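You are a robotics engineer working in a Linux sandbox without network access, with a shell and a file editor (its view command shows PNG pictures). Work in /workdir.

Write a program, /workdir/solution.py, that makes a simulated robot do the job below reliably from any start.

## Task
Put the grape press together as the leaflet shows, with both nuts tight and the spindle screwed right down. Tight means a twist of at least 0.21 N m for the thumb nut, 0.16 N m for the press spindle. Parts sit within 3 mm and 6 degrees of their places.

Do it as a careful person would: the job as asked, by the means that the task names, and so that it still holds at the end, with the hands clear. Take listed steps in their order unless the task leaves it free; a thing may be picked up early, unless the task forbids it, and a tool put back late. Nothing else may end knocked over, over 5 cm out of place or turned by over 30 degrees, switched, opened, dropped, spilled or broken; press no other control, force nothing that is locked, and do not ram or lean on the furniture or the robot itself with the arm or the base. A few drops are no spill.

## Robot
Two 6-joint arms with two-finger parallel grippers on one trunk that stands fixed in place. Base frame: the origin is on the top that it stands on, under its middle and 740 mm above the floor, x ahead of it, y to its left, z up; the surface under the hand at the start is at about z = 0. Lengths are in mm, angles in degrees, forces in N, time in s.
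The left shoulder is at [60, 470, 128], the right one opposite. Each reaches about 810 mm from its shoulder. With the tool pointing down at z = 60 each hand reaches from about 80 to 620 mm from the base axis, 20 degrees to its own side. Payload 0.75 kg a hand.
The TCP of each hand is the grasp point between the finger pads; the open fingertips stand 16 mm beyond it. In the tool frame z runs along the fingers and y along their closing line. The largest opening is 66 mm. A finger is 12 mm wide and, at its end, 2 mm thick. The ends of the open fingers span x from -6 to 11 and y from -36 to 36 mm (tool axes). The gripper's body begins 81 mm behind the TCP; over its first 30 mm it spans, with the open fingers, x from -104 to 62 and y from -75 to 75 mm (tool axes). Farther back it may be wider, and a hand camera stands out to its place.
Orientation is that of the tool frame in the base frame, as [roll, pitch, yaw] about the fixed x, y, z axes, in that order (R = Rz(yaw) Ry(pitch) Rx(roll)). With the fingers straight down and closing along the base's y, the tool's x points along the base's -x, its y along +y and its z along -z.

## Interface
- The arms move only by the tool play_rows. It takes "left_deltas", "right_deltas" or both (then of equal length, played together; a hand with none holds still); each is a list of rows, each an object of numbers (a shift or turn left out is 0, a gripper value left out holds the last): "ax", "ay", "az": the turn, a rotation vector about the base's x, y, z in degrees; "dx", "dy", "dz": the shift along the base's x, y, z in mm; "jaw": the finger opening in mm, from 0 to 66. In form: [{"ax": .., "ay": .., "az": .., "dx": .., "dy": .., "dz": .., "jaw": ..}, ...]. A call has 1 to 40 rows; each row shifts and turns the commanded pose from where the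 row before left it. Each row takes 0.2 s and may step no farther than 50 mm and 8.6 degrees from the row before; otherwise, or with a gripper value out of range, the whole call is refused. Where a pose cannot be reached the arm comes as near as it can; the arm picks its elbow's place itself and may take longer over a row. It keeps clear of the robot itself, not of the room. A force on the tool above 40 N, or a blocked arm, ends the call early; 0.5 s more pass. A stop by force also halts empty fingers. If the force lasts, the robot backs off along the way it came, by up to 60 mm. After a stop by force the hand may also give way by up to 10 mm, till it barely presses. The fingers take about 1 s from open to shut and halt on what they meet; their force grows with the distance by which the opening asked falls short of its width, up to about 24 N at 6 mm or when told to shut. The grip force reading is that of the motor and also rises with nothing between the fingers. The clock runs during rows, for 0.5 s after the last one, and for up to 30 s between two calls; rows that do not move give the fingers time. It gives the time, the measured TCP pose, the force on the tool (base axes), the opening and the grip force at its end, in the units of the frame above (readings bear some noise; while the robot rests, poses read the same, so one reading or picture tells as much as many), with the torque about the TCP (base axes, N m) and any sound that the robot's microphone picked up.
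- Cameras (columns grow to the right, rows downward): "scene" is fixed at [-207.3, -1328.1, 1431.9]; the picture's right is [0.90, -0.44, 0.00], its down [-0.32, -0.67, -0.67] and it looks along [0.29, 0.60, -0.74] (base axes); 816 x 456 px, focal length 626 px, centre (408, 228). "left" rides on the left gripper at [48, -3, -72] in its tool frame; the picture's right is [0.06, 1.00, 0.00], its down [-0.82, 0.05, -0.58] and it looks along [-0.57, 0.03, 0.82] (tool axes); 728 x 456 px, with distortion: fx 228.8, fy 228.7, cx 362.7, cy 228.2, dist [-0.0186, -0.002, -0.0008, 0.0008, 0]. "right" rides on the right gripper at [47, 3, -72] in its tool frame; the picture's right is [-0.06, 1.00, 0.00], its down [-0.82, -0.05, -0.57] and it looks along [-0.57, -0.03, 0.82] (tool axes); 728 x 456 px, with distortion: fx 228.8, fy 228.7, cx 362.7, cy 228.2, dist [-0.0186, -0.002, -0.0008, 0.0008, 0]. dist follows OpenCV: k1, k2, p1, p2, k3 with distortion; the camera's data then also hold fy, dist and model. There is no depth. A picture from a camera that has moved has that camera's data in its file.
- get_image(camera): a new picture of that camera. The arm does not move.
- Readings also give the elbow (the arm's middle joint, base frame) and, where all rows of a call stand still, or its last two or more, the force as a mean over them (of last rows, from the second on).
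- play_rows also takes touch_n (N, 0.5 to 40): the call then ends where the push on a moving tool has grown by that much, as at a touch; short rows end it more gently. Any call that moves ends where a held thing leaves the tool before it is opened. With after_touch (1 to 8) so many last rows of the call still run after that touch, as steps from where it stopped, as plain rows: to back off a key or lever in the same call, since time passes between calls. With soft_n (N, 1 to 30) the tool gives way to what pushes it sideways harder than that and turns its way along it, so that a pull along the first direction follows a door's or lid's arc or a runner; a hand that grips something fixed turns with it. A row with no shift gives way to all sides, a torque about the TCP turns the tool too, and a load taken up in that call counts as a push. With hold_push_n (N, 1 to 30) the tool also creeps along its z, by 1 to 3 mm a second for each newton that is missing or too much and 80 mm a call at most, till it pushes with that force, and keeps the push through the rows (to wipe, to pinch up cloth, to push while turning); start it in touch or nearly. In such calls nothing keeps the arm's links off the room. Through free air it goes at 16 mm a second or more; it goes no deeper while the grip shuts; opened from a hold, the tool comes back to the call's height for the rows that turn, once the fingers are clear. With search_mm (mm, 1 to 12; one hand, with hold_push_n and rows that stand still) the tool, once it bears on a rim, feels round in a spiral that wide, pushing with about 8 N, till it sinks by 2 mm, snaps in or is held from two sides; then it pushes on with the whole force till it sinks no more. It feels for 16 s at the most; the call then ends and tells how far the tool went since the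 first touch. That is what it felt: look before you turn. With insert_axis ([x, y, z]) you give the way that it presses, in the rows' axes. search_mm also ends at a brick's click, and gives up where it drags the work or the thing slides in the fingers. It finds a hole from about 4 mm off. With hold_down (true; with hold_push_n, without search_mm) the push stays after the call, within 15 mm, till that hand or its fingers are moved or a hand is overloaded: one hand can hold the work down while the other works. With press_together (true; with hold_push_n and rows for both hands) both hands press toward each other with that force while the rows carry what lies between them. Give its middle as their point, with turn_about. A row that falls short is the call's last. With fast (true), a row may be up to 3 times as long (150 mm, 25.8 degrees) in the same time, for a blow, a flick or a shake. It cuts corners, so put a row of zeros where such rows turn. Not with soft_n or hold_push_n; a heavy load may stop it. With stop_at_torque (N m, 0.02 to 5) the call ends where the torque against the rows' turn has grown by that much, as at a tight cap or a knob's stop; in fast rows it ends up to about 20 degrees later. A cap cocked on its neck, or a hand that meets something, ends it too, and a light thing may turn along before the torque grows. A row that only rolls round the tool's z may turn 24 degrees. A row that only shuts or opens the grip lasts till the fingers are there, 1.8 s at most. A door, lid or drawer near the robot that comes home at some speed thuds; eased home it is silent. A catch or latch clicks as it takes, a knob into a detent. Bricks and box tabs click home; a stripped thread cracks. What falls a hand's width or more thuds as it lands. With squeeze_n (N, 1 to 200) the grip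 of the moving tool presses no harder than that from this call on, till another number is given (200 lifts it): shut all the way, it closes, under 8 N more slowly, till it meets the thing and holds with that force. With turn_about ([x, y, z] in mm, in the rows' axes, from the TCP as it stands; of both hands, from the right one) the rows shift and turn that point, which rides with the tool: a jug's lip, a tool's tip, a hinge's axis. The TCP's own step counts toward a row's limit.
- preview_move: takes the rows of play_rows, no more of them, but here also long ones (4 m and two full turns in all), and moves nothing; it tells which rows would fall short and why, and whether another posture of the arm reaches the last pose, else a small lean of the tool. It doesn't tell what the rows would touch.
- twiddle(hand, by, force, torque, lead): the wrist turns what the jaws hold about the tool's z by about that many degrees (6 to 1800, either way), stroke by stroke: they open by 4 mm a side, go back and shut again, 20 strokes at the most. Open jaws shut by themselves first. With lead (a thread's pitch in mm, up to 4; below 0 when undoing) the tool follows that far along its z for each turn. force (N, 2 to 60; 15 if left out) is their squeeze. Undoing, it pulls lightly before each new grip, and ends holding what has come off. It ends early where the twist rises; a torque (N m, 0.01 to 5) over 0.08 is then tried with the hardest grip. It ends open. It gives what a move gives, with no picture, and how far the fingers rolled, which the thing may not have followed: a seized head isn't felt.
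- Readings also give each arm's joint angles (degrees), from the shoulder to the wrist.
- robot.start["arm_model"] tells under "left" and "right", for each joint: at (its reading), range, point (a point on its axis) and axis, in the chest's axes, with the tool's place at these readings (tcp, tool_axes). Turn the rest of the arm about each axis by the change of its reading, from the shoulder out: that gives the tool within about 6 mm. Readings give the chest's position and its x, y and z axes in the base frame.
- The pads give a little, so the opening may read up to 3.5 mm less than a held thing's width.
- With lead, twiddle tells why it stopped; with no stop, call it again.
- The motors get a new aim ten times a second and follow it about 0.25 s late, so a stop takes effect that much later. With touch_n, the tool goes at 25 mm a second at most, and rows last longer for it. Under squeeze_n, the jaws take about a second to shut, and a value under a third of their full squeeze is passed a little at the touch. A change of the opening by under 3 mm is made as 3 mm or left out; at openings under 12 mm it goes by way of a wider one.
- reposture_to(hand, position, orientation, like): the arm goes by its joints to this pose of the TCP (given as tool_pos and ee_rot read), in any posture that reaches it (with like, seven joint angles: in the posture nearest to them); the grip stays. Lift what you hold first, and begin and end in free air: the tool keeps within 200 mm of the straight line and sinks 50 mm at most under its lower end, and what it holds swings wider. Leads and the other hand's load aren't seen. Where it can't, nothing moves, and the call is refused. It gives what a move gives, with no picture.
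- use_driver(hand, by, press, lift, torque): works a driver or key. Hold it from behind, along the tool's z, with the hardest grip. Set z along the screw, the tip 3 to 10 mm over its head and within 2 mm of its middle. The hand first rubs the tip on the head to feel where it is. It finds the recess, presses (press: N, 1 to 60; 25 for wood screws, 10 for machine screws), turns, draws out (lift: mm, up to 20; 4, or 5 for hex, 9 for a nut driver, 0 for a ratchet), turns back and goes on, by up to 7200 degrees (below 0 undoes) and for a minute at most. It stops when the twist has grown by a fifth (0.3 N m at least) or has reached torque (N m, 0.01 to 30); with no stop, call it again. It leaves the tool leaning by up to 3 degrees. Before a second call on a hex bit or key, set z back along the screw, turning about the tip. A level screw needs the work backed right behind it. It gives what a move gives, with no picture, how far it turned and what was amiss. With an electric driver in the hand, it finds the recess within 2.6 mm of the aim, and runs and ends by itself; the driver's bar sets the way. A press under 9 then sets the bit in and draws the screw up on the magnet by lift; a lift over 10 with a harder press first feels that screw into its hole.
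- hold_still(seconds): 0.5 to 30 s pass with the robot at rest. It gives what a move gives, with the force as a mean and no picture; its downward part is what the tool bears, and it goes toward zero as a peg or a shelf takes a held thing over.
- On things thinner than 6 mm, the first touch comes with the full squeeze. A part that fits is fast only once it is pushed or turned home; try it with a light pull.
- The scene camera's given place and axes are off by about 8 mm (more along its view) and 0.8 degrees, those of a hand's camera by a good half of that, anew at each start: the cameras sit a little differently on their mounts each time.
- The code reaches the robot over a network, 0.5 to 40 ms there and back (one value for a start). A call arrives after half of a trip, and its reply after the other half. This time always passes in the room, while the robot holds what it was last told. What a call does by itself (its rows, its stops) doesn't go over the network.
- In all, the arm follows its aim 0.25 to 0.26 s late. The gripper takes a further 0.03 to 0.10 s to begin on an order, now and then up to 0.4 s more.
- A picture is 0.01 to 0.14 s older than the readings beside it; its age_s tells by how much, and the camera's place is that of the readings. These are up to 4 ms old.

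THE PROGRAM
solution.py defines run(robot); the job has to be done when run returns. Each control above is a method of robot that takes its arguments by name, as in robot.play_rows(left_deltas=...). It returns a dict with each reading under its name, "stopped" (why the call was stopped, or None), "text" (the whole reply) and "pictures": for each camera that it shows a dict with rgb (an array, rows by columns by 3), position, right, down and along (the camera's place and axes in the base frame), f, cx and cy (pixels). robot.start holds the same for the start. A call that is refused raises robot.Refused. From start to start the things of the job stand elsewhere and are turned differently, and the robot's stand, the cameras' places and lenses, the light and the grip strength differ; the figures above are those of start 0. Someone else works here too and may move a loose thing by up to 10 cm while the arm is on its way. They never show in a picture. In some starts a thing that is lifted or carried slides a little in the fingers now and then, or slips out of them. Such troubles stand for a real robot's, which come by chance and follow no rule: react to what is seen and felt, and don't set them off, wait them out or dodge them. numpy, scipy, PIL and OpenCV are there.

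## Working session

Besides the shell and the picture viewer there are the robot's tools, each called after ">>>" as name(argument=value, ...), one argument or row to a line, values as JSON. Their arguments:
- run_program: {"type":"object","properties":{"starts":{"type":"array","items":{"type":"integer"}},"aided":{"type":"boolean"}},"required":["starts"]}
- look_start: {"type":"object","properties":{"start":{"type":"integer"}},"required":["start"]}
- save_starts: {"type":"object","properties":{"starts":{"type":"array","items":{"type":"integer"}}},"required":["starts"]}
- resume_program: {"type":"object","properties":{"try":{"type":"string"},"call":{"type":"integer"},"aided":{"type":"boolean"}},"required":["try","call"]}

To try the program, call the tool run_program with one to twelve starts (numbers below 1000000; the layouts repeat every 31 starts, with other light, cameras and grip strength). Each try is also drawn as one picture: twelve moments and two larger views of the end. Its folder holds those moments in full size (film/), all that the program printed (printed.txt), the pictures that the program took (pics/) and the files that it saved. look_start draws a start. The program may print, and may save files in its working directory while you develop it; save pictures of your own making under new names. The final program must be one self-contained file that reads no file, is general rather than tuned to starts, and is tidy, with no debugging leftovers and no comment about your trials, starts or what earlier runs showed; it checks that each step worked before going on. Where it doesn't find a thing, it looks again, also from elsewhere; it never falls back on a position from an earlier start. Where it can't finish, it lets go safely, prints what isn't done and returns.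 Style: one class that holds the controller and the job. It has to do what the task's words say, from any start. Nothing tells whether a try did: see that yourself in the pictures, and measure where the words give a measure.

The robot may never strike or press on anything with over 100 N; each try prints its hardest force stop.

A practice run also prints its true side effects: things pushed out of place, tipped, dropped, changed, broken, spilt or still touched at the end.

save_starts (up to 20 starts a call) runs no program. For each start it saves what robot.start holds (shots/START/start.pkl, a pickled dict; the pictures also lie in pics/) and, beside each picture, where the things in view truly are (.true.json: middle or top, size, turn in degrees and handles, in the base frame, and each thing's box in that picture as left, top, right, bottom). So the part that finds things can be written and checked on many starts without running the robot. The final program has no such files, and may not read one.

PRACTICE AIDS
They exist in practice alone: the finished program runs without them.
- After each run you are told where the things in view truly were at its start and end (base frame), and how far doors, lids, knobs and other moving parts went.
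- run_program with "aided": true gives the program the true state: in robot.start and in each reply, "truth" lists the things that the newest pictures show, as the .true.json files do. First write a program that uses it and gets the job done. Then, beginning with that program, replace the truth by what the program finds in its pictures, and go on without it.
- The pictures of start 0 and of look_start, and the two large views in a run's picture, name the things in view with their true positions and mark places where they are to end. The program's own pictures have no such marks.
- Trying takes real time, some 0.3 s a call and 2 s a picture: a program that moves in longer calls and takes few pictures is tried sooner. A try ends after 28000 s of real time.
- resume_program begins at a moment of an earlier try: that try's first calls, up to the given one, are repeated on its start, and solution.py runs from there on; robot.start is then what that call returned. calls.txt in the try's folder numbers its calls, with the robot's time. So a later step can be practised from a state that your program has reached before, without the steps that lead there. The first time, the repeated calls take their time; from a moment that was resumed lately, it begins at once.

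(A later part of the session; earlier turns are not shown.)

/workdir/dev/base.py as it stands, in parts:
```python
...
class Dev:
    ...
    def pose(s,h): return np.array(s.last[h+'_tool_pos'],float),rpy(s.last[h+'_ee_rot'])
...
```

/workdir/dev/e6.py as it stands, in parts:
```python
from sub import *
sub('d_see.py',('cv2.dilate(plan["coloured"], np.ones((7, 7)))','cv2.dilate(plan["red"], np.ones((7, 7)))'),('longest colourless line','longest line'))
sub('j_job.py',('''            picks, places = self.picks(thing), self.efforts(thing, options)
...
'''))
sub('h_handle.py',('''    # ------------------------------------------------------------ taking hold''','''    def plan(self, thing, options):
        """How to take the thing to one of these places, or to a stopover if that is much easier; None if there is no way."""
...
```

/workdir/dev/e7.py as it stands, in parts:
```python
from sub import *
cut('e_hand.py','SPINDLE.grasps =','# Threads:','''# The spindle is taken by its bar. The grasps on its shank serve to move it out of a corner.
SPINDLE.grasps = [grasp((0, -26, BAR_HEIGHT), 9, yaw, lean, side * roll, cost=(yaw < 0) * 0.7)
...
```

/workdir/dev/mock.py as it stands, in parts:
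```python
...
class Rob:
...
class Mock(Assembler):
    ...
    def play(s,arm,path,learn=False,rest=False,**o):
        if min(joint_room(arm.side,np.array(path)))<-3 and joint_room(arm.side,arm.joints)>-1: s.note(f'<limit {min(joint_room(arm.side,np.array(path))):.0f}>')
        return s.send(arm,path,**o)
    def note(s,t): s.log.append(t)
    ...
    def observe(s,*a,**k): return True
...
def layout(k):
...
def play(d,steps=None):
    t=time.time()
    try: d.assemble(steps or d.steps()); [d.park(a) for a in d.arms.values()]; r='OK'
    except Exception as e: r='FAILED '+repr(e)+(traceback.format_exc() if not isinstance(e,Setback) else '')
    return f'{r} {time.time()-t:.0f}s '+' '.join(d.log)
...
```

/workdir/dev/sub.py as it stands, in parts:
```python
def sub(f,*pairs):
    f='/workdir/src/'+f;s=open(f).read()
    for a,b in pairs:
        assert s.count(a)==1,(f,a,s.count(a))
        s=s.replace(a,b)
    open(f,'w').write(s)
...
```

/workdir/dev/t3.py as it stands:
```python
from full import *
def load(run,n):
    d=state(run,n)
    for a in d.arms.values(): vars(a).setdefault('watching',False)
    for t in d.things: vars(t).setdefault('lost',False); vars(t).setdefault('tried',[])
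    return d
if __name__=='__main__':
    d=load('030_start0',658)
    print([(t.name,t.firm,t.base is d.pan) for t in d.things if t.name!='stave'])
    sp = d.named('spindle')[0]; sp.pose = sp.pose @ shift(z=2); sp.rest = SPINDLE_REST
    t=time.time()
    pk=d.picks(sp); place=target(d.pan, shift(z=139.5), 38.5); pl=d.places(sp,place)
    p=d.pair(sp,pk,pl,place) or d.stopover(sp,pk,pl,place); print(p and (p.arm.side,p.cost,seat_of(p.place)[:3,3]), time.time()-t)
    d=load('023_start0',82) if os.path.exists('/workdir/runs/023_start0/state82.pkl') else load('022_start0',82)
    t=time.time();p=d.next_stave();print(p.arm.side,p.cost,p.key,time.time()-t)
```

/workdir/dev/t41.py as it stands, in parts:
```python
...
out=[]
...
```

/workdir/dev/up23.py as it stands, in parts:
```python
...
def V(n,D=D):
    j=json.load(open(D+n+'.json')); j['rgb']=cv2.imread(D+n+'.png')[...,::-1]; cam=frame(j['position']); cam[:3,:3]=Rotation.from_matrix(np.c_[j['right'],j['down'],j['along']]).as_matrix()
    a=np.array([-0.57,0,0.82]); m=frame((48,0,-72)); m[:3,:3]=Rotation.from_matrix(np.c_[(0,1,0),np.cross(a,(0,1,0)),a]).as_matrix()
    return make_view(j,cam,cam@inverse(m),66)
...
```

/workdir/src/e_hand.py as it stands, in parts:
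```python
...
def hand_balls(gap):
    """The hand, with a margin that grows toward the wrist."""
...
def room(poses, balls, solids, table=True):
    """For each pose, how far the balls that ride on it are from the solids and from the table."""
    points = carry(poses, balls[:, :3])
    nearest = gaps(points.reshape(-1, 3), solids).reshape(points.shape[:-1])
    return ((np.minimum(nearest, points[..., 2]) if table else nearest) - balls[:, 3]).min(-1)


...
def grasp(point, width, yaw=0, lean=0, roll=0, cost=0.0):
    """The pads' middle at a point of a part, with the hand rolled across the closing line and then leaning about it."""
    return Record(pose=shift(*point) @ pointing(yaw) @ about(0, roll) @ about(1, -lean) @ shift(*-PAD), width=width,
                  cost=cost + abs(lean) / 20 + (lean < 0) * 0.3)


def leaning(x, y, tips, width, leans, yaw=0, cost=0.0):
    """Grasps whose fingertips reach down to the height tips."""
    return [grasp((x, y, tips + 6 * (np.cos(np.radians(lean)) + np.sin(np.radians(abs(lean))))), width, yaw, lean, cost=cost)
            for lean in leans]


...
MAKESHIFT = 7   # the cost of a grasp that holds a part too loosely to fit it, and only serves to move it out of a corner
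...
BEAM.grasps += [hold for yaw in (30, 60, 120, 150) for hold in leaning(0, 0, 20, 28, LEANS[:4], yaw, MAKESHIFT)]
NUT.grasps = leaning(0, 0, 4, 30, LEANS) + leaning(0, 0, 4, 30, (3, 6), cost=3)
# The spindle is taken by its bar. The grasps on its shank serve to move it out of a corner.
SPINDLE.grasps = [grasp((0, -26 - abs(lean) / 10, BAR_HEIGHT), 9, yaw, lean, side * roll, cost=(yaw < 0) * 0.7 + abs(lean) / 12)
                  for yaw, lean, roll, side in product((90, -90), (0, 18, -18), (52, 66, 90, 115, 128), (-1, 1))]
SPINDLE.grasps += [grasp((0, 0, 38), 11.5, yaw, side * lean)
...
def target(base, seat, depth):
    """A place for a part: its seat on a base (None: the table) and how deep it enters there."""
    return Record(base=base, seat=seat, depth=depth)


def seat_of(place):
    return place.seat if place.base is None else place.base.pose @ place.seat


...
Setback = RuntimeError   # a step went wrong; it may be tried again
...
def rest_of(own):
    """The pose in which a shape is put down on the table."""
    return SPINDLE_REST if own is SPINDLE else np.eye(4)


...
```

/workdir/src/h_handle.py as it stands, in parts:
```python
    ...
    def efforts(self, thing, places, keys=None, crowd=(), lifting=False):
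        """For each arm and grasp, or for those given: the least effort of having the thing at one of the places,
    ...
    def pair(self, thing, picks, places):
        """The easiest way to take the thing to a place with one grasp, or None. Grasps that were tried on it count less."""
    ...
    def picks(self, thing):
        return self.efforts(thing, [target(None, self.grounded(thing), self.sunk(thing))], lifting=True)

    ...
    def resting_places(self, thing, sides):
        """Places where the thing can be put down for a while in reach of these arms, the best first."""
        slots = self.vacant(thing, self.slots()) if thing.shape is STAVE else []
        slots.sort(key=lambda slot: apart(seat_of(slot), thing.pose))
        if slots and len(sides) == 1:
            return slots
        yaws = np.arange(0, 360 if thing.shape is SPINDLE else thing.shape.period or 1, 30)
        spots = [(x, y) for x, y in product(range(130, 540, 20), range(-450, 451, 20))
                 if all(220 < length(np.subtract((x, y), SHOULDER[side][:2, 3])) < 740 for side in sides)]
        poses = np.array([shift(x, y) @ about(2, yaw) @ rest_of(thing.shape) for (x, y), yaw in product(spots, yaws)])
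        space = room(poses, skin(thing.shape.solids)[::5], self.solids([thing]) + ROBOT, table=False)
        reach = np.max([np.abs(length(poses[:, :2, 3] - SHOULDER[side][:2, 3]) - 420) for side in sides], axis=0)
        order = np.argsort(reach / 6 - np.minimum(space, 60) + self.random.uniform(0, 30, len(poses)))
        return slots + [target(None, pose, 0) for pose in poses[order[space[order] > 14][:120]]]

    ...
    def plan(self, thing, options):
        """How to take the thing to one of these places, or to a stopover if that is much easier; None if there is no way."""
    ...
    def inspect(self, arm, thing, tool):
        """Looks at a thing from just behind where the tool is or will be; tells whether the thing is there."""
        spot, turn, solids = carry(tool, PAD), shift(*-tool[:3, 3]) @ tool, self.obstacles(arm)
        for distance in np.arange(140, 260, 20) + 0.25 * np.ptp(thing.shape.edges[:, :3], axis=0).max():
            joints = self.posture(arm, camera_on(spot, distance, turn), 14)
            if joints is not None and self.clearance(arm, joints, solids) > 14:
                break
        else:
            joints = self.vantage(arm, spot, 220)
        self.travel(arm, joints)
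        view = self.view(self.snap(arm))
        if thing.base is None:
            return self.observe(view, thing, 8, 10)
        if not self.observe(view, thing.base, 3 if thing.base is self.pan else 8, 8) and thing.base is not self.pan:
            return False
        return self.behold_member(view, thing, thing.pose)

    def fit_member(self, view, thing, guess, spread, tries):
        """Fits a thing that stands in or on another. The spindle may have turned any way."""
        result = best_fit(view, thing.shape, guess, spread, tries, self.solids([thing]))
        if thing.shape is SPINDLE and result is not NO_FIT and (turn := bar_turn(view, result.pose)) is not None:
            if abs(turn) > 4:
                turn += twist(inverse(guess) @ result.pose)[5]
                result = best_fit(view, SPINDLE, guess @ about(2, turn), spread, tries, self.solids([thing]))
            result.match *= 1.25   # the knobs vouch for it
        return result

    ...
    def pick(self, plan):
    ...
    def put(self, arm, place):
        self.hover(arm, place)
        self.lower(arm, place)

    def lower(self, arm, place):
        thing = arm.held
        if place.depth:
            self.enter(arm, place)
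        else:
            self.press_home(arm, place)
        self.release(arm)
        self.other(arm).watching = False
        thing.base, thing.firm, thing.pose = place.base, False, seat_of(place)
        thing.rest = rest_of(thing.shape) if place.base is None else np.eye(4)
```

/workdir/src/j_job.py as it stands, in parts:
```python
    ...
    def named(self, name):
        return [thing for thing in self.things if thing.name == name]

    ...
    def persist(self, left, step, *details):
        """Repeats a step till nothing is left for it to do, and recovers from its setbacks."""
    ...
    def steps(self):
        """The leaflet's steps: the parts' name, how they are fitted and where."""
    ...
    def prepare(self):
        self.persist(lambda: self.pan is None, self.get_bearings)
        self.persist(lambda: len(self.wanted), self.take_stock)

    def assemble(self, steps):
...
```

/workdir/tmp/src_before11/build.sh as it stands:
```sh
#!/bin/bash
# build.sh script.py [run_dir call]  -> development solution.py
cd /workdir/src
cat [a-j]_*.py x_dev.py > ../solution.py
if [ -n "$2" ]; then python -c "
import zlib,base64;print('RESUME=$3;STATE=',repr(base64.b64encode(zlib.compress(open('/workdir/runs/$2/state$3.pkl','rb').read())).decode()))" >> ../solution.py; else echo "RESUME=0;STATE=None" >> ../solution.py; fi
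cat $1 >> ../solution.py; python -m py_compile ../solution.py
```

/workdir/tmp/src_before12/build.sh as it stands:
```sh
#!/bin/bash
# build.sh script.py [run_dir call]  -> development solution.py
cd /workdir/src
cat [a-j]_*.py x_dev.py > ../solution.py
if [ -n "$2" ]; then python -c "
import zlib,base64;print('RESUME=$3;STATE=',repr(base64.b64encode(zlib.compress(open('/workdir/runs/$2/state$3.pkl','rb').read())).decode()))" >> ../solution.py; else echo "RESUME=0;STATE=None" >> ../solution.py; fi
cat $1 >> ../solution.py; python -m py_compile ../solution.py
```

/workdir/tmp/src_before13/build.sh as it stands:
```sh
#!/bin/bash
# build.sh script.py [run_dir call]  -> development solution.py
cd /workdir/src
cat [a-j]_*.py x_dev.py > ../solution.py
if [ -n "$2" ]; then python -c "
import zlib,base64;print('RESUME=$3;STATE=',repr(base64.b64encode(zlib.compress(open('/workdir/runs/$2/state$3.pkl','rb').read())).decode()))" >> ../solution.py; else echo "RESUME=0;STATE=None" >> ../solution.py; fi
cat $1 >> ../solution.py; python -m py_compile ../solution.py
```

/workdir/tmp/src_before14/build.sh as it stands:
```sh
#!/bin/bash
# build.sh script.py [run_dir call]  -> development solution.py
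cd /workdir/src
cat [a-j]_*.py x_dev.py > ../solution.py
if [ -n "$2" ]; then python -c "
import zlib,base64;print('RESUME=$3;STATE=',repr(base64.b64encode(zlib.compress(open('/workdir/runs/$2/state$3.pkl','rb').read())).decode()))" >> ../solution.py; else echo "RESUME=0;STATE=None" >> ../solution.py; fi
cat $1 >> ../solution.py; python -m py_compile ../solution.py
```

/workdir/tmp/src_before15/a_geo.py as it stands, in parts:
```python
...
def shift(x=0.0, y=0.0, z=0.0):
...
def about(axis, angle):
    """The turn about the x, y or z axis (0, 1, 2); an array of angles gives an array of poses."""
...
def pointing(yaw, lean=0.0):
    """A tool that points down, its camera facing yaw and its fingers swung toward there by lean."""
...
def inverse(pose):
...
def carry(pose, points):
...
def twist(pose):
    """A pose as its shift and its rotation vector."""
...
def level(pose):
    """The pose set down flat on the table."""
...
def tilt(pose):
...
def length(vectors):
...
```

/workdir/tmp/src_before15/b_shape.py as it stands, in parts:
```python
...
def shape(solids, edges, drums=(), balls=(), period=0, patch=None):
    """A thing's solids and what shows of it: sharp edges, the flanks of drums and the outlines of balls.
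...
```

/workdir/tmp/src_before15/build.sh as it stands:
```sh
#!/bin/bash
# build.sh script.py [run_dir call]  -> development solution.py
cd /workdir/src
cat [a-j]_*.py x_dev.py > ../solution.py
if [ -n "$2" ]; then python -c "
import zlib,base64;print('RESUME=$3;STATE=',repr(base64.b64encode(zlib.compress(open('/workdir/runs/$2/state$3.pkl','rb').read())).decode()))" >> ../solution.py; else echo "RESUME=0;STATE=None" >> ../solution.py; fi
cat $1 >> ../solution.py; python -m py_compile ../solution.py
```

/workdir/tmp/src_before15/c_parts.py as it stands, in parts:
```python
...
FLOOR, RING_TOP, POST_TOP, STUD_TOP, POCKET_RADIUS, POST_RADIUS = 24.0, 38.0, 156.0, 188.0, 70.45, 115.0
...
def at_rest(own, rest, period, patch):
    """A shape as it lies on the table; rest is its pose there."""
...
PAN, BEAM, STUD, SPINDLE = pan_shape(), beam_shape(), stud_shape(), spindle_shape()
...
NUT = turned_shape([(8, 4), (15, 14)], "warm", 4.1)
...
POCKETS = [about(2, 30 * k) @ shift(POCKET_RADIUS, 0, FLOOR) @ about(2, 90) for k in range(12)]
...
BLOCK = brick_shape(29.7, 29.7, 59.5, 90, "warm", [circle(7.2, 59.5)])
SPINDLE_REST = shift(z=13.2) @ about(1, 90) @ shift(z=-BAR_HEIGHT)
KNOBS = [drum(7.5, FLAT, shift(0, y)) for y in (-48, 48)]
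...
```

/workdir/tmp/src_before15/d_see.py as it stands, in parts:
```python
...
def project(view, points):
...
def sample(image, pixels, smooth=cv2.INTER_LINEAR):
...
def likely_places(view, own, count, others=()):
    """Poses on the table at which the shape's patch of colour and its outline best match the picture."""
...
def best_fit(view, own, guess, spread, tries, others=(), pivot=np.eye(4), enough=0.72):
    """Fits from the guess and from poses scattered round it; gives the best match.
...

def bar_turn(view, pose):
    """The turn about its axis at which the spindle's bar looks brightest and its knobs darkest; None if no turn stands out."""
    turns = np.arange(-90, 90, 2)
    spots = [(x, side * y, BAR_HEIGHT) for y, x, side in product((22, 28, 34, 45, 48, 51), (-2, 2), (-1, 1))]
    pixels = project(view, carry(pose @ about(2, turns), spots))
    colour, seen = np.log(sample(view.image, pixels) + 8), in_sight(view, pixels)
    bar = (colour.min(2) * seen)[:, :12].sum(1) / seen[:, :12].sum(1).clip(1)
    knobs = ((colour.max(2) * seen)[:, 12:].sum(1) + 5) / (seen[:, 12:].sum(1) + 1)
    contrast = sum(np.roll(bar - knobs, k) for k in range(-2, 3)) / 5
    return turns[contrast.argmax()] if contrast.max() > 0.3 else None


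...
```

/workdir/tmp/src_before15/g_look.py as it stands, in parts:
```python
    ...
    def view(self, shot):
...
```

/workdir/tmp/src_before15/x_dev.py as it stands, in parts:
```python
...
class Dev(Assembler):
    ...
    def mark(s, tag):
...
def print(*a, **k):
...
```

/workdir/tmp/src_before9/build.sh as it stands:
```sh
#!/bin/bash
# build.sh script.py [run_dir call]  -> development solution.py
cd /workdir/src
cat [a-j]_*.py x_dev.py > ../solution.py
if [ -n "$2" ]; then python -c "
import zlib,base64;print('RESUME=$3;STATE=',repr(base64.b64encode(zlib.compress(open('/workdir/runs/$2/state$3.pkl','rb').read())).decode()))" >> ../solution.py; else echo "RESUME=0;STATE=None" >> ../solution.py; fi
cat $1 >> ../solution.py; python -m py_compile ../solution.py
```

```bash
cd /workdir; grep -n "JOINT_LOW" -B3 -A3 src/a_geo.py | head -50; python - <<'E'
import pickle,glob
s=pickle.load(open(glob.glob('/workdir/shots/*/start.pkl')[0],'rb'))
for side in ('left','right'): print(side,[(j['at'],j['range']) for j in s['arm_model'][side]['joints']] if 'joints' in s['arm_model'][side] else s['arm_model'][side])
E
cd dev; cat > m147.py <<'E'
import cv2,numpy as np,sys
D='/workdir/runs/053_start147/pics/'
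def sheet(ns,out,crop=(200,0,560,300)):
    ims=[]
    for n in ns:
        im=cv2.imread(D+n+'.png')[crop[1]:crop[3],crop[0]:crop[2]].copy(); cv2.putText(im,n,(4,16),0,.5,(255,0,255),2); ims.append(im)
    ims+=[ims[0]*0]*(-len(ims)%5); cv2.imwrite(out,np.vstack([np.hstack(ims[i:i+5]) for i in range(0,len(ims),5)]))
sheet(['915_left','922_left','925_left','929_right','932_right','938_right','942_right','948_right','955_right','964_left','970_left','974_right','983_left','987_right','1005_right','1010_right','1022_right','1024_right','1033_right','1050_right'],'/workdir/tmp/a147.png')
E
python m147.py
```

```text
91-
92-SHOULDER = {"left": shift(60, 470, 128), "right": shift(60, -470, 128)}
93-UPPER_ARM, FOREARM, HAND = shift(60, 0, 300), shift(300), shift(200) @ about(1, 90)
94:JOINT_LOW = {"left": np.array([-75, -95, 24, -120, 15, -168]), "right": np.array([-64, -95, 24, -120, 15, -168])}
95-JOINT_HIGH = {"left": np.array([64, 66, 165, 120, 121, 168]), "right": np.array([75, 66, 165, 120, 121, 168])}
96-JOINT_MIDDLE = np.array([0, 10, 70, 0, 90, 0])
97-# Friction and weight keep a joint off its aim. These are first guesses at the aim's lead while a joint turns back and on,
--
126-
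127-
128-def joint_room(side, joints):
129:    return np.minimum(joints - JOINT_LOW[side], JOINT_HIGH[side] - joints).min(-1)
130-
131-
132-def joint_errors(joints, calibration):
left {'at': [16.59, 4.11, 0.0, 83.77, -0.09, 92.77, 16.5], 'range': [[-175.0, 175.0], [-104.0, 70.0], [0.0, 0.0], [2.0, 178.0], [-175.0, 175.0], [-105.0, 126.0], [-175.0, 175.0]], 'point': [[60.0, 470.0, -48.0], [60.0, 470.0, 0.0], [60.0, 470.0, 0.0], [137.5, 446.9, 295.0], [329.1, 389.8, 302.4], [424.8, 361.3, 306.1], [423.7, 361.8, 201.4]], 'axis': [[0.0, 0.0, -1.0], [0.2855, 0.9584, 0.0], [0.0, 0.0, 0.0], [0.2855, 0.9584, 0.0], [-0.9577, 0.2853, -0.0371], [0.2855, 0.9584, 0.0015], [0.0103, -0.0046, 0.9999]], 'slides': [False, False, False, False, False, False, False], 'tcp': [422.8, 362.2, 106.4], 'tool_axes': [[-1.0, 0.0007, 0.0095], [0.0007, 1.0, 0.0046], [-0.0095, 0.0046, -0.9999]]}
right {'at': [-0.01, -3.81, 0.0, 99.02, -0.06, 85.43, 0.06], 'range': [[-175.0, 175.0], [-104.0, 70.0], [0.0, 0.0], [2.0, 178.0], [-175.0, 175.0], [-105.0, 126.0], [-175.0, 175.0]], 'point': [[60.0, -470.0, -48.0], [60.0, -470.0, 0.0], [60.0, -470.0, 0.0], [99.5, -470.0, 303.3], [298.7, -470.1, 285.1], [398.3, -470.1, 276.1], [397.1, -470.2, 171.3]], 'axis': [[0.0, 0.0, 1.0], [0.0003, 1.0, 0.0], [0.0, 0.0, 0.0], [0.0003, 1.0, 0.0], [0.9959, -0.0003, -0.0909], [0.0002, 1.0, -0.0011], [-0.0113, -0.0011, -0.9999]], 'slides': [False, False, False, False, False, False, False], 'tcp': [396.1, -470.3, 76.3], 'tool_axes': [[-0.9999, 0.0019, 0.0105], [0.0019, 1.0, -0.0011], [-0.0105, -0.0011, -0.9999]]}
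```

View /workdir/tmp/a147.png

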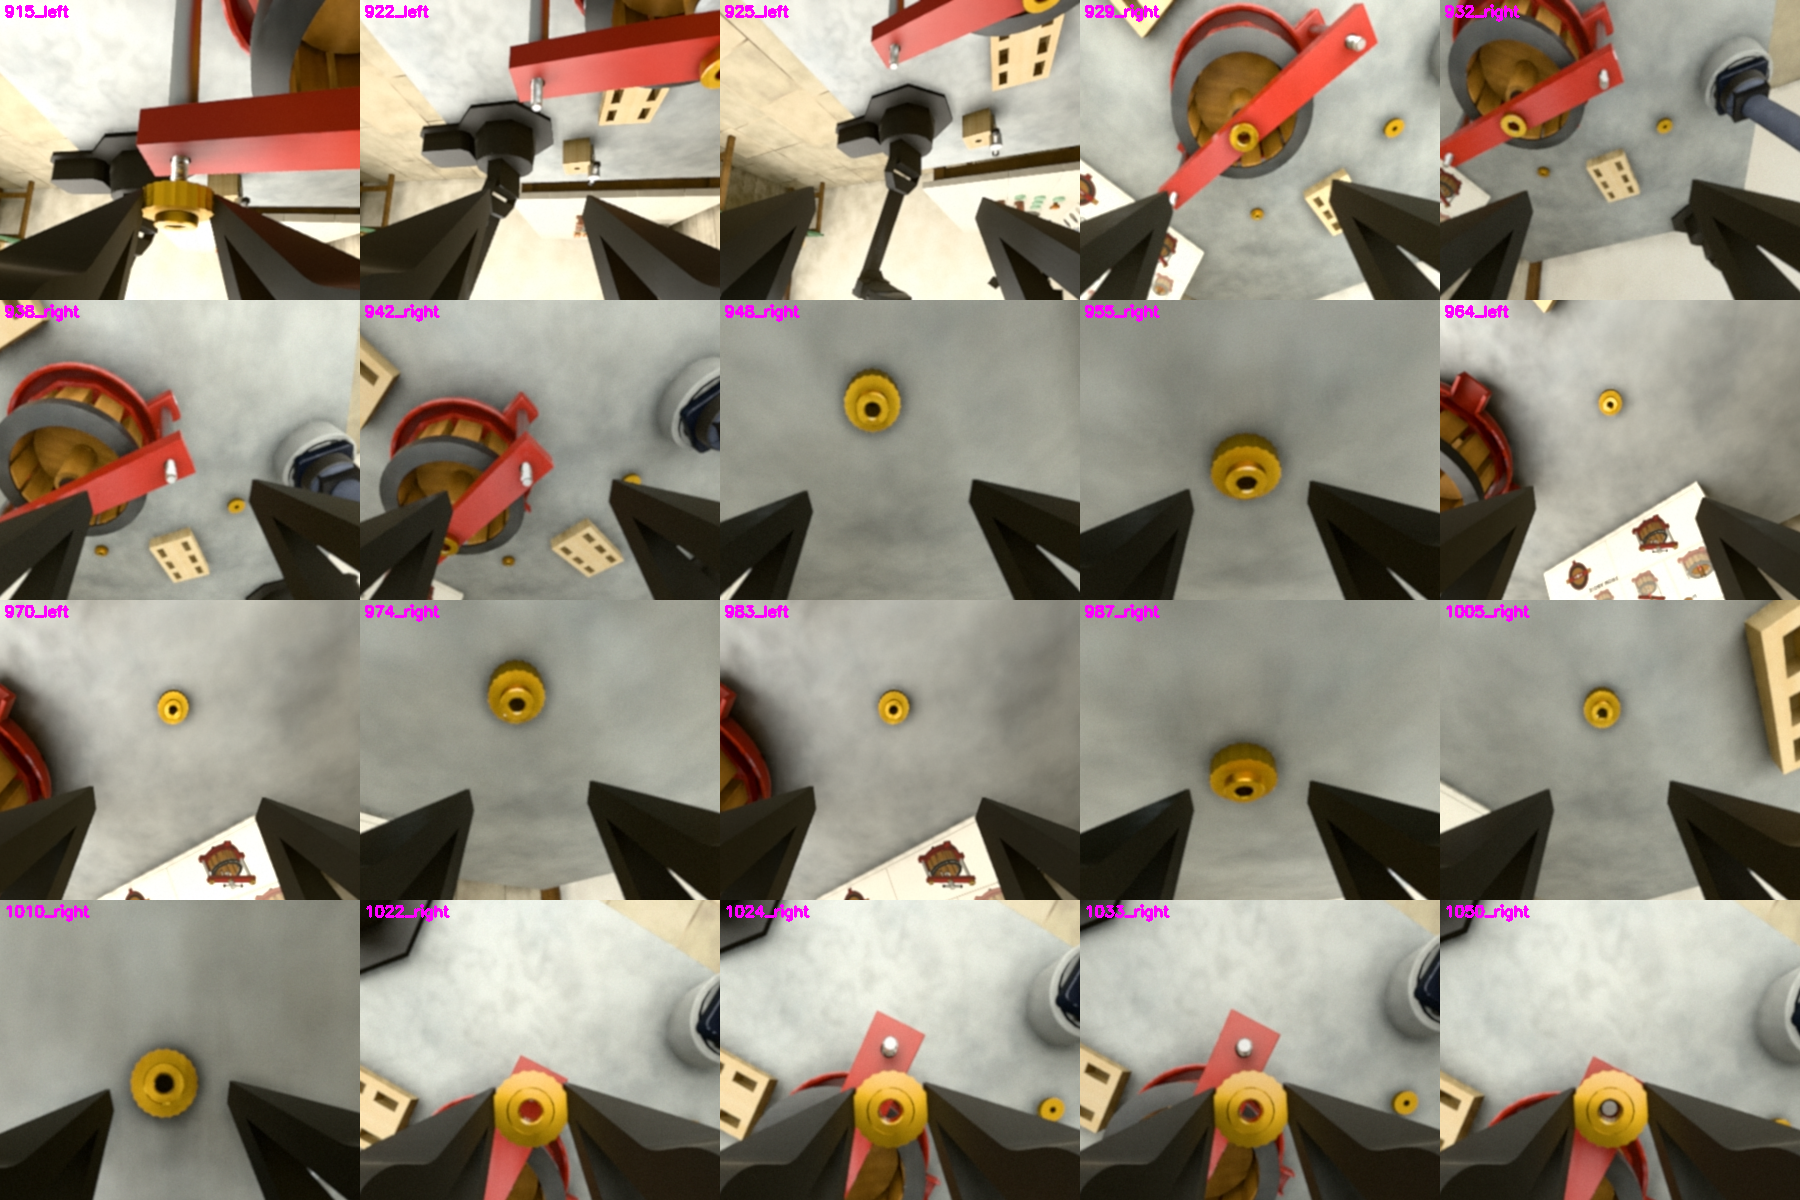

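```bash
cd /workdir; cp -r src tmp/src_before16; cd dev; grep -n "def turned_shape" -A14 ../src/c_parts.py ../src/b_shape.py | cut -d- -f3- ; cat > a74.py <<'E'
from mock import *
import full
d=layout(12); nut=min(d.named('thumb nut'),key=lambda n:n.pose[0,3]); print(twist(nut.pose))
d.things[:]=[t for t in d.things if t.name not in('stave','beam','hoop')]
G=list(NUT.grasps)
for spot in ((-18,213),(-40,200),(-10,120)):
  nut.pose=shift(*spot)
  for tips in (4,6,8):
    NUT.grasps=leaning(0,0,tips,30,(42,46,50,54,58,62,-42,-46,-50,-54,-58))
    print(spot,tips,{(k[0][0],(42,46,50,54,58,62,-42,-46,-50,-54,-58)[k[1]]):round(float(v[0]),1) for k,v in d.picks(nut).items()})
for g,l in zip(leaning(0,0,4,30,(42,46,50,54,58,62,-42,-46,-50,-54,-58)),(42,46,50,54,58,62,-42,-46,-50,-54,-58)):
    b=hand_balls(38); print(l,round(float(room(g.pose,b[b[:,2]<-20],[])),1),round(float(room(g.pose,b,[])),1),end=' | ')
E
timeout 100 python a74.py; cat > b147.py <<'E'
from up23 import *
import os
FL=shift(z=14)@about(0,180)
UP=at_rest(NUT,FL,0,NUT.patch)
def both(D,n):
    v=V(n,D); out=[]
    for g in likely_places(v,NUT,2):
        r=[best_fit(v,o,g,(10,10,3,2,2,10),8,enough=.99) for o in (NUT,UP)]
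        if max(x.match for x in r)>.55: out.append((r[0].pose[:2,3].round().astype(int).tolist(),round(length(r[0].pose[:3,3]-v.eye)),*[round(float(x.match),2) for x in r]))
    if out: print(n,out)
D='/workdir/runs/053_start147/pics/'
for n in ['938_right','940_right','942_right','945_left','948_right','964_left','966_left','968_left','970_left','974_right','977_left','979_left','981_left','983_left','996_left','998_left','1000_left','1002_left','1005_right']: both(D,n)
D='/workdir/runs/053_start74/pics/'
for n in ['693_left','696_left','698_left','700_left','702_left']: both(D,n)
E
timeout 100 python b147.py
```

```text
../src/c_parts.py:32:def turned_shape(steps, tint, bore=None):
    """A stack of drums, each given by its radius and the height of its top."""
    tops = [0] + [top for _, top in steps]
    drums = [drum(radius, (tops[k], top)) for k, (radius, top) in enumerate(steps)]
    edges = [circle(radius, z) for k, (radius, top) in enumerate(steps) for z in (tops[k], top)]
    edges += [circle(bore, tops[-1])] if bore else []
    return shape(drums, edges, drums, patch=(tint, max(steps)[1], [drum(max(steps)[0], FLAT)]))


def brick_shape(x, y, height, period, tint, more=()):
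    return shape([box((-x, x), (-y, y), (0, height))],
                 [rectangle(x, y, height), rectangle(x, y, 0), uprights(x, y, (0, height)), *more],
                 period=period, patch=(tint, height, [box((-x, x), (-y, y), FLAT)]))


[  9. 181.  -2.   0.   0.  -4.]
(-18, 213) 4 {('l', 46): 5.0, ('l', 50): 4.7, ('l', 54): 6.6}
(-18, 213) 6 {('l', 46): 5.0, ('l', 50): 4.7, ('l', 54): 5.9}
(-18, 213) 8 {('l', 46): 5.0, ('l', 50): 4.7, ('l', 54): 5.1}
(-40, 200) 4 {('l', 54): 7.5}
(-40, 200) 6 {('l', 54): 6.6}
(-40, 200) 8 {('l', 54): 5.8}
(-10, 120) 4 {('l', 50): 6.6, ('l', 54): 7.5}
(-10, 120) 6 {('l', 50): 6.0, ('l', 54): 6.7}
(-10, 120) 8 {('l', 50): 5.4, ('l', 54): 5.9}
42 26.3 4.0 | 46 23.0 4.0 | 50 14.5 4.0 | 54 5.4 4.0 | 58 -3.8 -3.8 | 62 -13.1 -13.1 | -42 6.0 4.3 | -46 -4.5 -4.5 | -50 -15.0 -15.0 | -54 -25.5 -25.5 | -58 -36.0 -36.0 | 938_right [([395, 96], 546, 0.65, 0.59)]
940_right [([404, 109], 502, 0.65, 0.55), ([85, 101], 494, 0.79, 0.51)]
942_right [([388, 87], 541, 0.58, 0.51), ([88, 80], 457, 0.73, 0.55)]
945_left [([416, 65], 272, 0.83, 0.82)]
948_right [([412, 68], 155, 0.64, 0.6)]
964_left [([415, 64], 355, 0.82, 0.79), ([670, -49], 502, 0.64, 0.52)]
966_left [([413, 66], 352, 0.83, 0.86), ([669, -42], 502, 0.58, 0.55)]
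968_left [([417, 62], 353, 0.83, 0.72)]
970_left [([417, 65], 271, 0.82, 0.77)]
974_right [([414, 65], 153, 0.65, 0.55)]
977_left [([415, 64], 353, 0.81, 0.82), ([670, -49], 501, 0.69, 0.56)]
979_left [([412, 66], 352, 0.82, 0.85), ([670, -38], 502, 0.55, 0.54)]
981_left [([417, 62], 349, 0.83, 0.67), ([660, -288], 622, 0.58, 0.54)]
983_left [([417, 65], 271, 0.8, 0.81)]
996_left [([415, 64], 353, 0.83, 0.86), ([672, -46], 500, 0.59, 0.53)]
998_left [([413, 66], 352, 0.82, 0.78)]
1000_left [([417, 62], 354, 0.8, 0.72)]
1002_left [([417, 65], 270, 0.82, 0.75)]
1005_right [([411, 72], 229, 0.67, 0.6)]
696_left [([-19, 215], 354, 0.84, 0.58)]
698_left [([-19, 208], 359, 0.89, 0.57)]
700_left [([-17, 215], 358, 0.82, 0.54)]
702_left [([-17, 216], 266, 0.75, 0.51)]
```

```bash
cd /workdir/dev; cat > c147.py <<'E'
from up23 import *
import os,json
def ringed(view,pose):
    angles,radii=np.radians(np.arange(0,360,10)),np.arange(6,11.1,.5)
    points=np.dstack([np.outer(radii,np.cos(angles)),np.outer(radii,np.sin(angles)),np.full((len(radii),36),14.)])
    shades=np.log(sample(view.image,project(view,carry(pose,points.reshape(-1,3)).reshape(points.shape))).sum(-1)+12)
    bent=shades-np.linspace(shades[0],shades[-1],len(shades))
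    return np.median(np.ptp(bent,axis=0)), np.median(np.ptp(shades,axis=0))
for run in sys.argv[1:]:
    D=f'/workdir/runs/{run}/pics/'; ns=sorted((f[:-4] for f in os.listdir(D) if f.endswith('.png') and 'scene' not in f),key=lambda n:int(n.split('_')[0])); out=[]
    for n in ns[len(ns)*5//8:]:
        j=json.load(open(D+n+'.json'))
        if not 110<j['position'][2]<215 : continue
        v=V(n,D)
        for g in likely_places(v,NUT,1):
            if length(g[:3,3]-v.eye)>240: continue
            r=best_fit(v,NUT,g,(10,10,3,2,2,10),5)
            if r.match>.58 and r.share>.6: out.append('%s@%d:%.2f/%.2f'%(n[:-5],length(r.pose[:3,3]-v.eye),*ringed(v,r.pose)))
    print(run,*out,flush=True)
E
(timeout 100 python c147.py 053_start147 053_start26 053_start27 053_start28 053_start29 053_start30 049_start16 049_start18 049_start19 > ../tmp/c1.txt 2>&1 &); timeout 100 python c147.py 053_start62 053_start63 053_start79 049_start20 049_start21 049_start22 049_start24 049_start25; sleep 3; cat ../tmp/c1.txt
```

```text
053_start62 714@213:1.01/1.87 720@122:1.31/1.82 738_@212:0.51/1.07 935@161:0.02/0.02 951@120:0.02/0.04 964_@149:0.02/0.03
053_start63 762@155:0.03/0.06 765@122:0.06/0.11 779_@153:0.02/0.06 784_@117:0.04/0.05
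053_start79 556@223:0.67/1.15 602@160:0.05/0.05 606@124:0.06/0.08 695@160:0.02/0.02 712_@160:0.02/0.02
049_start20 673_@213:0.71/1.17 752@154:0.02/0.03 755@121:0.03/0.05
049_start21 586_@216:0.77/1.34 589_@120:0.98/1.58 638@157:0.02/0.08 796_@153:0.03/0.03
049_start22 673@227:0.47/0.79 716@159:0.02/0.08 734@160:0.01/0.02 843@160:0.03/0.05 847@123:0.06/0.10 862_@156:0.02/0.06
049_start24 664@222:0.57/1.51 683_@221:0.73/1.17 734@162:0.01/0.02 826@163:0.01/0.02 831@124:0.01/0.05
049_start25 710@125:0.81/1.41 752@162:0.04/0.05 757@123:0.09/0.13 844@161:0.01/0.02
053_start147 766@217:0.48/0.86 847@153:0.01/0.02 853@115:0.01/0.02 871@153:0.29/0.62 948_@154:0.31/0.38 974_@153:0.40/0.55 1005_@228:0.20/0.32
053_start26 636@216:0.88/1.65 673@158:0.02/0.02 800@154:0.02/0.03 804@119:0.02/0.03
053_start27 735@215:0.86/1.17 759_@220:0.02/0.04 814@159:0.02/0.02 818@122:0.02/0.03 898_@152:0.03/0.04
053_start28 595@216:0.79/1.21 601@126:1.02/1.51 644@179:0.04/0.05 733@157:0.02/0.06 736@126:0.04/0.04
053_start29 647@151:0.02/0.04 651@111:0.03/0.09 754@153:0.01/0.06
053_start30 625@230:0.44/0.88 677@163:0.01/0.07 783@162:0.02/0.04 801_@166:0.03/0.09
049_start16 942@233:0.48/1.10 991@166:0.01/0.02 1012@166:0.01/0.02 1035@166:0.01/0.02 1038@132:0.02/0.04 1139@122:0.03/0.05 1153_@163:0.02/0.02
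049_start18 761@160:0.02/0.03 857@165:0.01/0.02 876_@156:0.02/0.06 882_@116:0.03/0.03
049_start19 684@123:0.76/1.37 701_@222:0.70/1.17 847@155:0.02/0.03 864_@160:0.02/0.06
```

```bash
cd /workdir/dev; grep -n "^def bar_turn" -B2 -A3 ../src/d_see.py; python - <<'E'
from sub import sub
sub('c_parts.py',("""SPINDLE_REST = shift""","""NUT_UPTURNED, NUT_ON_RIM = shift(z=14) @ about(0, 180), shift(z=15) @ about(1, 90) @ shift(z=-9)
SPINDLE_REST = shift"""))
sub('d_see.py',("""def bar_turn(""","""def shows_boss(view, ground):
    \"\"\"Whether the nut on this spot of the table has its boss up: that makes a ring on what is else an even face.\"\"\"
    radii, angles = np.meshgrid(np.arange(6, 11.1, 0.5), np.radians(np.arange(0, 360, 10)))
    points = np.c_[(radii * np.cos(angles)).ravel(), (radii * np.sin(angles)).ravel(), np.full(radii.size, 14)]
    shades = np.log(sample(view.image, project(view, carry(ground, points).reshape(*radii.shape, 3))).sum(-1) + 12).T
    return np.median(np.ptp(shades - np.linspace(shades[0], shades[-1], len(shades)), axis=0)) > 0.16


def bar_turn("""))
sub('e_hand.py',("""(3, 6), cost=3)
""","""(3, 6), cost=3)
# Steep grasps move a nut out of a corner, or turn it over by way of its rim.
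NUT.grasps += leaning(0, 0, 4, 30, (48, 53), cost=MAKESHIFT) + [grasp((0, 0, 3.5), 30, 0, lean, cost=MAKESHIFT) for lean in (139, -129)]
"""))
sub('h_handle.py',
("""        yaws = np.arange(0, 360 if thing.shape is SPINDLE else thing.shape.period or 1, 30)
""","""        yaws = np.arange(0, 360 if thing.shape is SPINDLE else thing.shape.period or 1, 30)
        rests = [about(2, yaw) @ rest_of(thing.shape) for yaw in yaws]
        if thing.shape is NUT and thing.pose[2, 2] < 0.5:
            rests += [about(2, yaw) @ NUT_ON_RIM for yaw in range(0, 360, 45)]
"""),
("""[shift(x, y) @ about(2, yaw) @ rest_of(thing.shape) for (x, y), yaw in product(spots, yaws)]""","""[shift(*spot) @ rest for spot, rest in product(spots, rests)]"""),
("""        if thing.base is None:
            return self.observe(view, thing, 8, 10)
""","""        if thing.base is None:
            if (seen := self.observe(view, thing, 8, 10)) and thing.shape is NUT and len(thing.tried) > 1:
                self.check_face(view, thing)
            return seen
"""),
("""    def fit_member(self""","""    def check_face(self, view, nut):
        \"\"\"Makes sure that a nut, which may have fallen, has that face up which it is thought to have.\"\"\"
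        ground, upright = nut.pose @ inverse(nut.rest), nut.pose[2, 2] > 0
        if abs(nut.pose[2, 2]) > 0.9 and tilt(ground) < 10 and shows_boss(view, ground) == upright:
            nut.rest = NUT_UPTURNED if upright else np.eye(4)
            nut.pose = ground @ nut.rest
            raise Setback("the thumb nut lies the other way up")

    def fit_member(self"""),
("""        thing.rest = rest_of(thing.shape) if place.base is None else np.eye(4)
""","""        on_rim = thing.shape is NUT and abs(thing.pose[2, 2]) < 0.5
        thing.rest = np.eye(4) if place.base else NUT_ON_RIM if on_rim else rest_of(thing.shape)
"""))
E
grep -n "^def tilt" -A3 ../src/a_geo.py; cat > f147.py <<'E'
from mock import *
import full,builtins
class Refused(Exception): pass
def ready(d):
    for t,p in list(zip(d.named('stave'),POCKETS))+[(d.named('hoop')[0],shift(z=100)),(d.named('pressing plate')[0],shift(z=40.5)),(d.named('drain board')[0],shift(z=24)),(d.named('beam')[0],shift(z=150))]:
        t.base,t.firm,t.pose=d.pan,True,d.pan.pose@p
    d.check_face=lambda *a:None; pick=d.pick
    def spy(p):
        d.note(f'[{p.key[1]} {180-tilt(p.thing.pose@p.turn@p.hold):.0f}->{180-tilt(seat_of(p.place)@p.hold):.0f} zz{seat_of(p.place)[2,2]:.0f} {seat_of(p.place)[:3,3]}]'); pick(p)
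    d.pick=spy; return d
def l23():
    d=load('051_start23',101); d.__class__=Mock; d.robot=Rob(); d.log=[]; d.mishaps=(Setback,Rob.Refused); return d
P=print; builtins.print=lambda *a,**k:None
for case in sys.argv[1:]:
    d=ready(layout(12) if case in 'ab' else l23()); nut=d.named('thumb nut')[0]
    if case in 'ab': nut=min(d.named('thumb nut'),key=lambda n:n.pose[0,3]); nut.pose=shift(*{'a':(-18,213),'b':(-35,190)}[case])
    elif case=='e': nut.pose=shift(400,150)@about(2,30)@NUT_ON_RIM
    else: nut.rest=NUT_UPTURNED; nut.pose=shift(*{'c':(415,64),'d':(200,300)}[case])@nut.rest
    P(case,play(d,d.steps()[5:6]),flush=True)
E
(timeout 200 python f147.py a b e > ../tmp/m1.txt 2>&1 &); timeout 200 python f147.py c d; sleep 2; cat ../tmp/m1.txt
```

```text
289-
290-
291:def bar_turn(view, pose):
292-    """The turn about its axis at which the spindle's bar looks brightest and its knobs darkest; None if no turn stands out."""
293-    turns = np.arange(-90, 90, 2)
294-    spots = [(x, side * y, BAR_HEIGHT) for y, x, side in product((22, 28, 34, 45, 48, 51), (-2, 2), (-1, 1))]
72:def tilt(pose):
73-    return np.degrees(np.arccos(np.clip(pose[2, 2], -1, 1)))
74-
75-
c OK 18s [13 41->51 zz0 [424.  16.  15.]] thu.l30/41:31> [7 55->36 zz1 [ 171. -159.  176.]] thu.r30/55:8 Sr0 [1 11->10 zz1 [170. -10.   0.]] thu.l30/11:6> [1 10->10 zz1 [ 401. -152.  176.]] thu.r30/10:3 Sr0
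d OK 15s [13 41->51 zz0 [424.  16.  15.]] thu.l30/41:30> [7 55->36 zz1 [ 171. -159.  176.]] thu.r30/55:8 Sr0 [1 11->10 zz1 [170. -10.   0.]] thu.l30/11:6> [1 10->10 zz1 [ 401. -152.  176.]] thu.r30/10:3 Sr0
a OK 6s [11 48->48 zz1 [190.  30.   0.]] thu.l30/48:22> [3 30->30 zz1 [221. -54. 176.]] thu.l30/30:4 Sr0 [7 36->36 zz1 [451. -72. 176.]] thu.l30/36:6 Sr14
b OK 6s [12 53->53 zz1 [370. 130.   0.]] thu.l30/53:20> [2 20->20 zz1 [221. -54. 176.]] thu.l30/20:3 Sr0 [7 36->36 zz1 [451. -72. 176.]] thu.l30/36:6 Sr14
e OK 5s [8 44->46 zz1 [ 171. -159.  176.]] thu.l30/44:7 Sr0 [1 11->10 zz1 [150.  10.   0.]] thu.l30/11:7> [2 20->20 zz1 [ 401. -152.  176.]] thu.r30/20:4 Sr0
```

```bash
cd /workdir/src; cat > s8.py <<'E'
MOST_TRIES = 5
def script(d):
    d.prepare(); d.mark('stock'); CUR.n = 1
    nuts = sorted(d.named('thumb nut'), key=lambda n: n.pose[0, 3])
    def move(nut, stops):
        done = []
        def step():
            picks = d.picks(nut); p = d.pair(nut, picks, d.efforts(nut, stops, picks))
            if p is None: raise Setback('no plan')
            d.pick(p); d.put(p.arm, p.place); done.append(1)
        d.persist(lambda: not done, step)
    if nuts[0].pose[0, 3] < 30:
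        nut = nuts[0]; move(nut, [target(None, shift(-18, 213), 0)]); d.mark('corner')
        options = [target(d.pan, shift(x, 0, 176) @ about(2, 0), 12) for x in (-115, 115)]
        def step():
            p = d.plan(nut, options); d.pick(p); d.put(p.arm, p.place)
        d.persist(lambda: nut.pose[0, 3] < 30, step); d.inspect(d.arms['left'], nut, nut.pose @ pointing(-30)); d.mark('out')
        return
    d.assemble(d.steps()[4:5])
    nut = nuts[1]; nuts[0].name = 'other nut'; spot = level(nut.pose)
    move(nut, [target(None, spot @ about(2, yaw) @ NUT_ON_RIM, 0) for yaw in range(0, 360, 45)]); d.mark('rim')
    move(nut, [target(None, spot @ NUT_UPTURNED, 0)]); d.mark('upturned')
    nut.pose, nut.rest = spot, np.eye(4)
    d.persist(lambda: nut.base is not d.pan, d.fit_screw, 'thumb nut', (-115, 115), STUD_TOP); d.mark('on')
E
./build.sh s8.py
```

```text
(no output)
```

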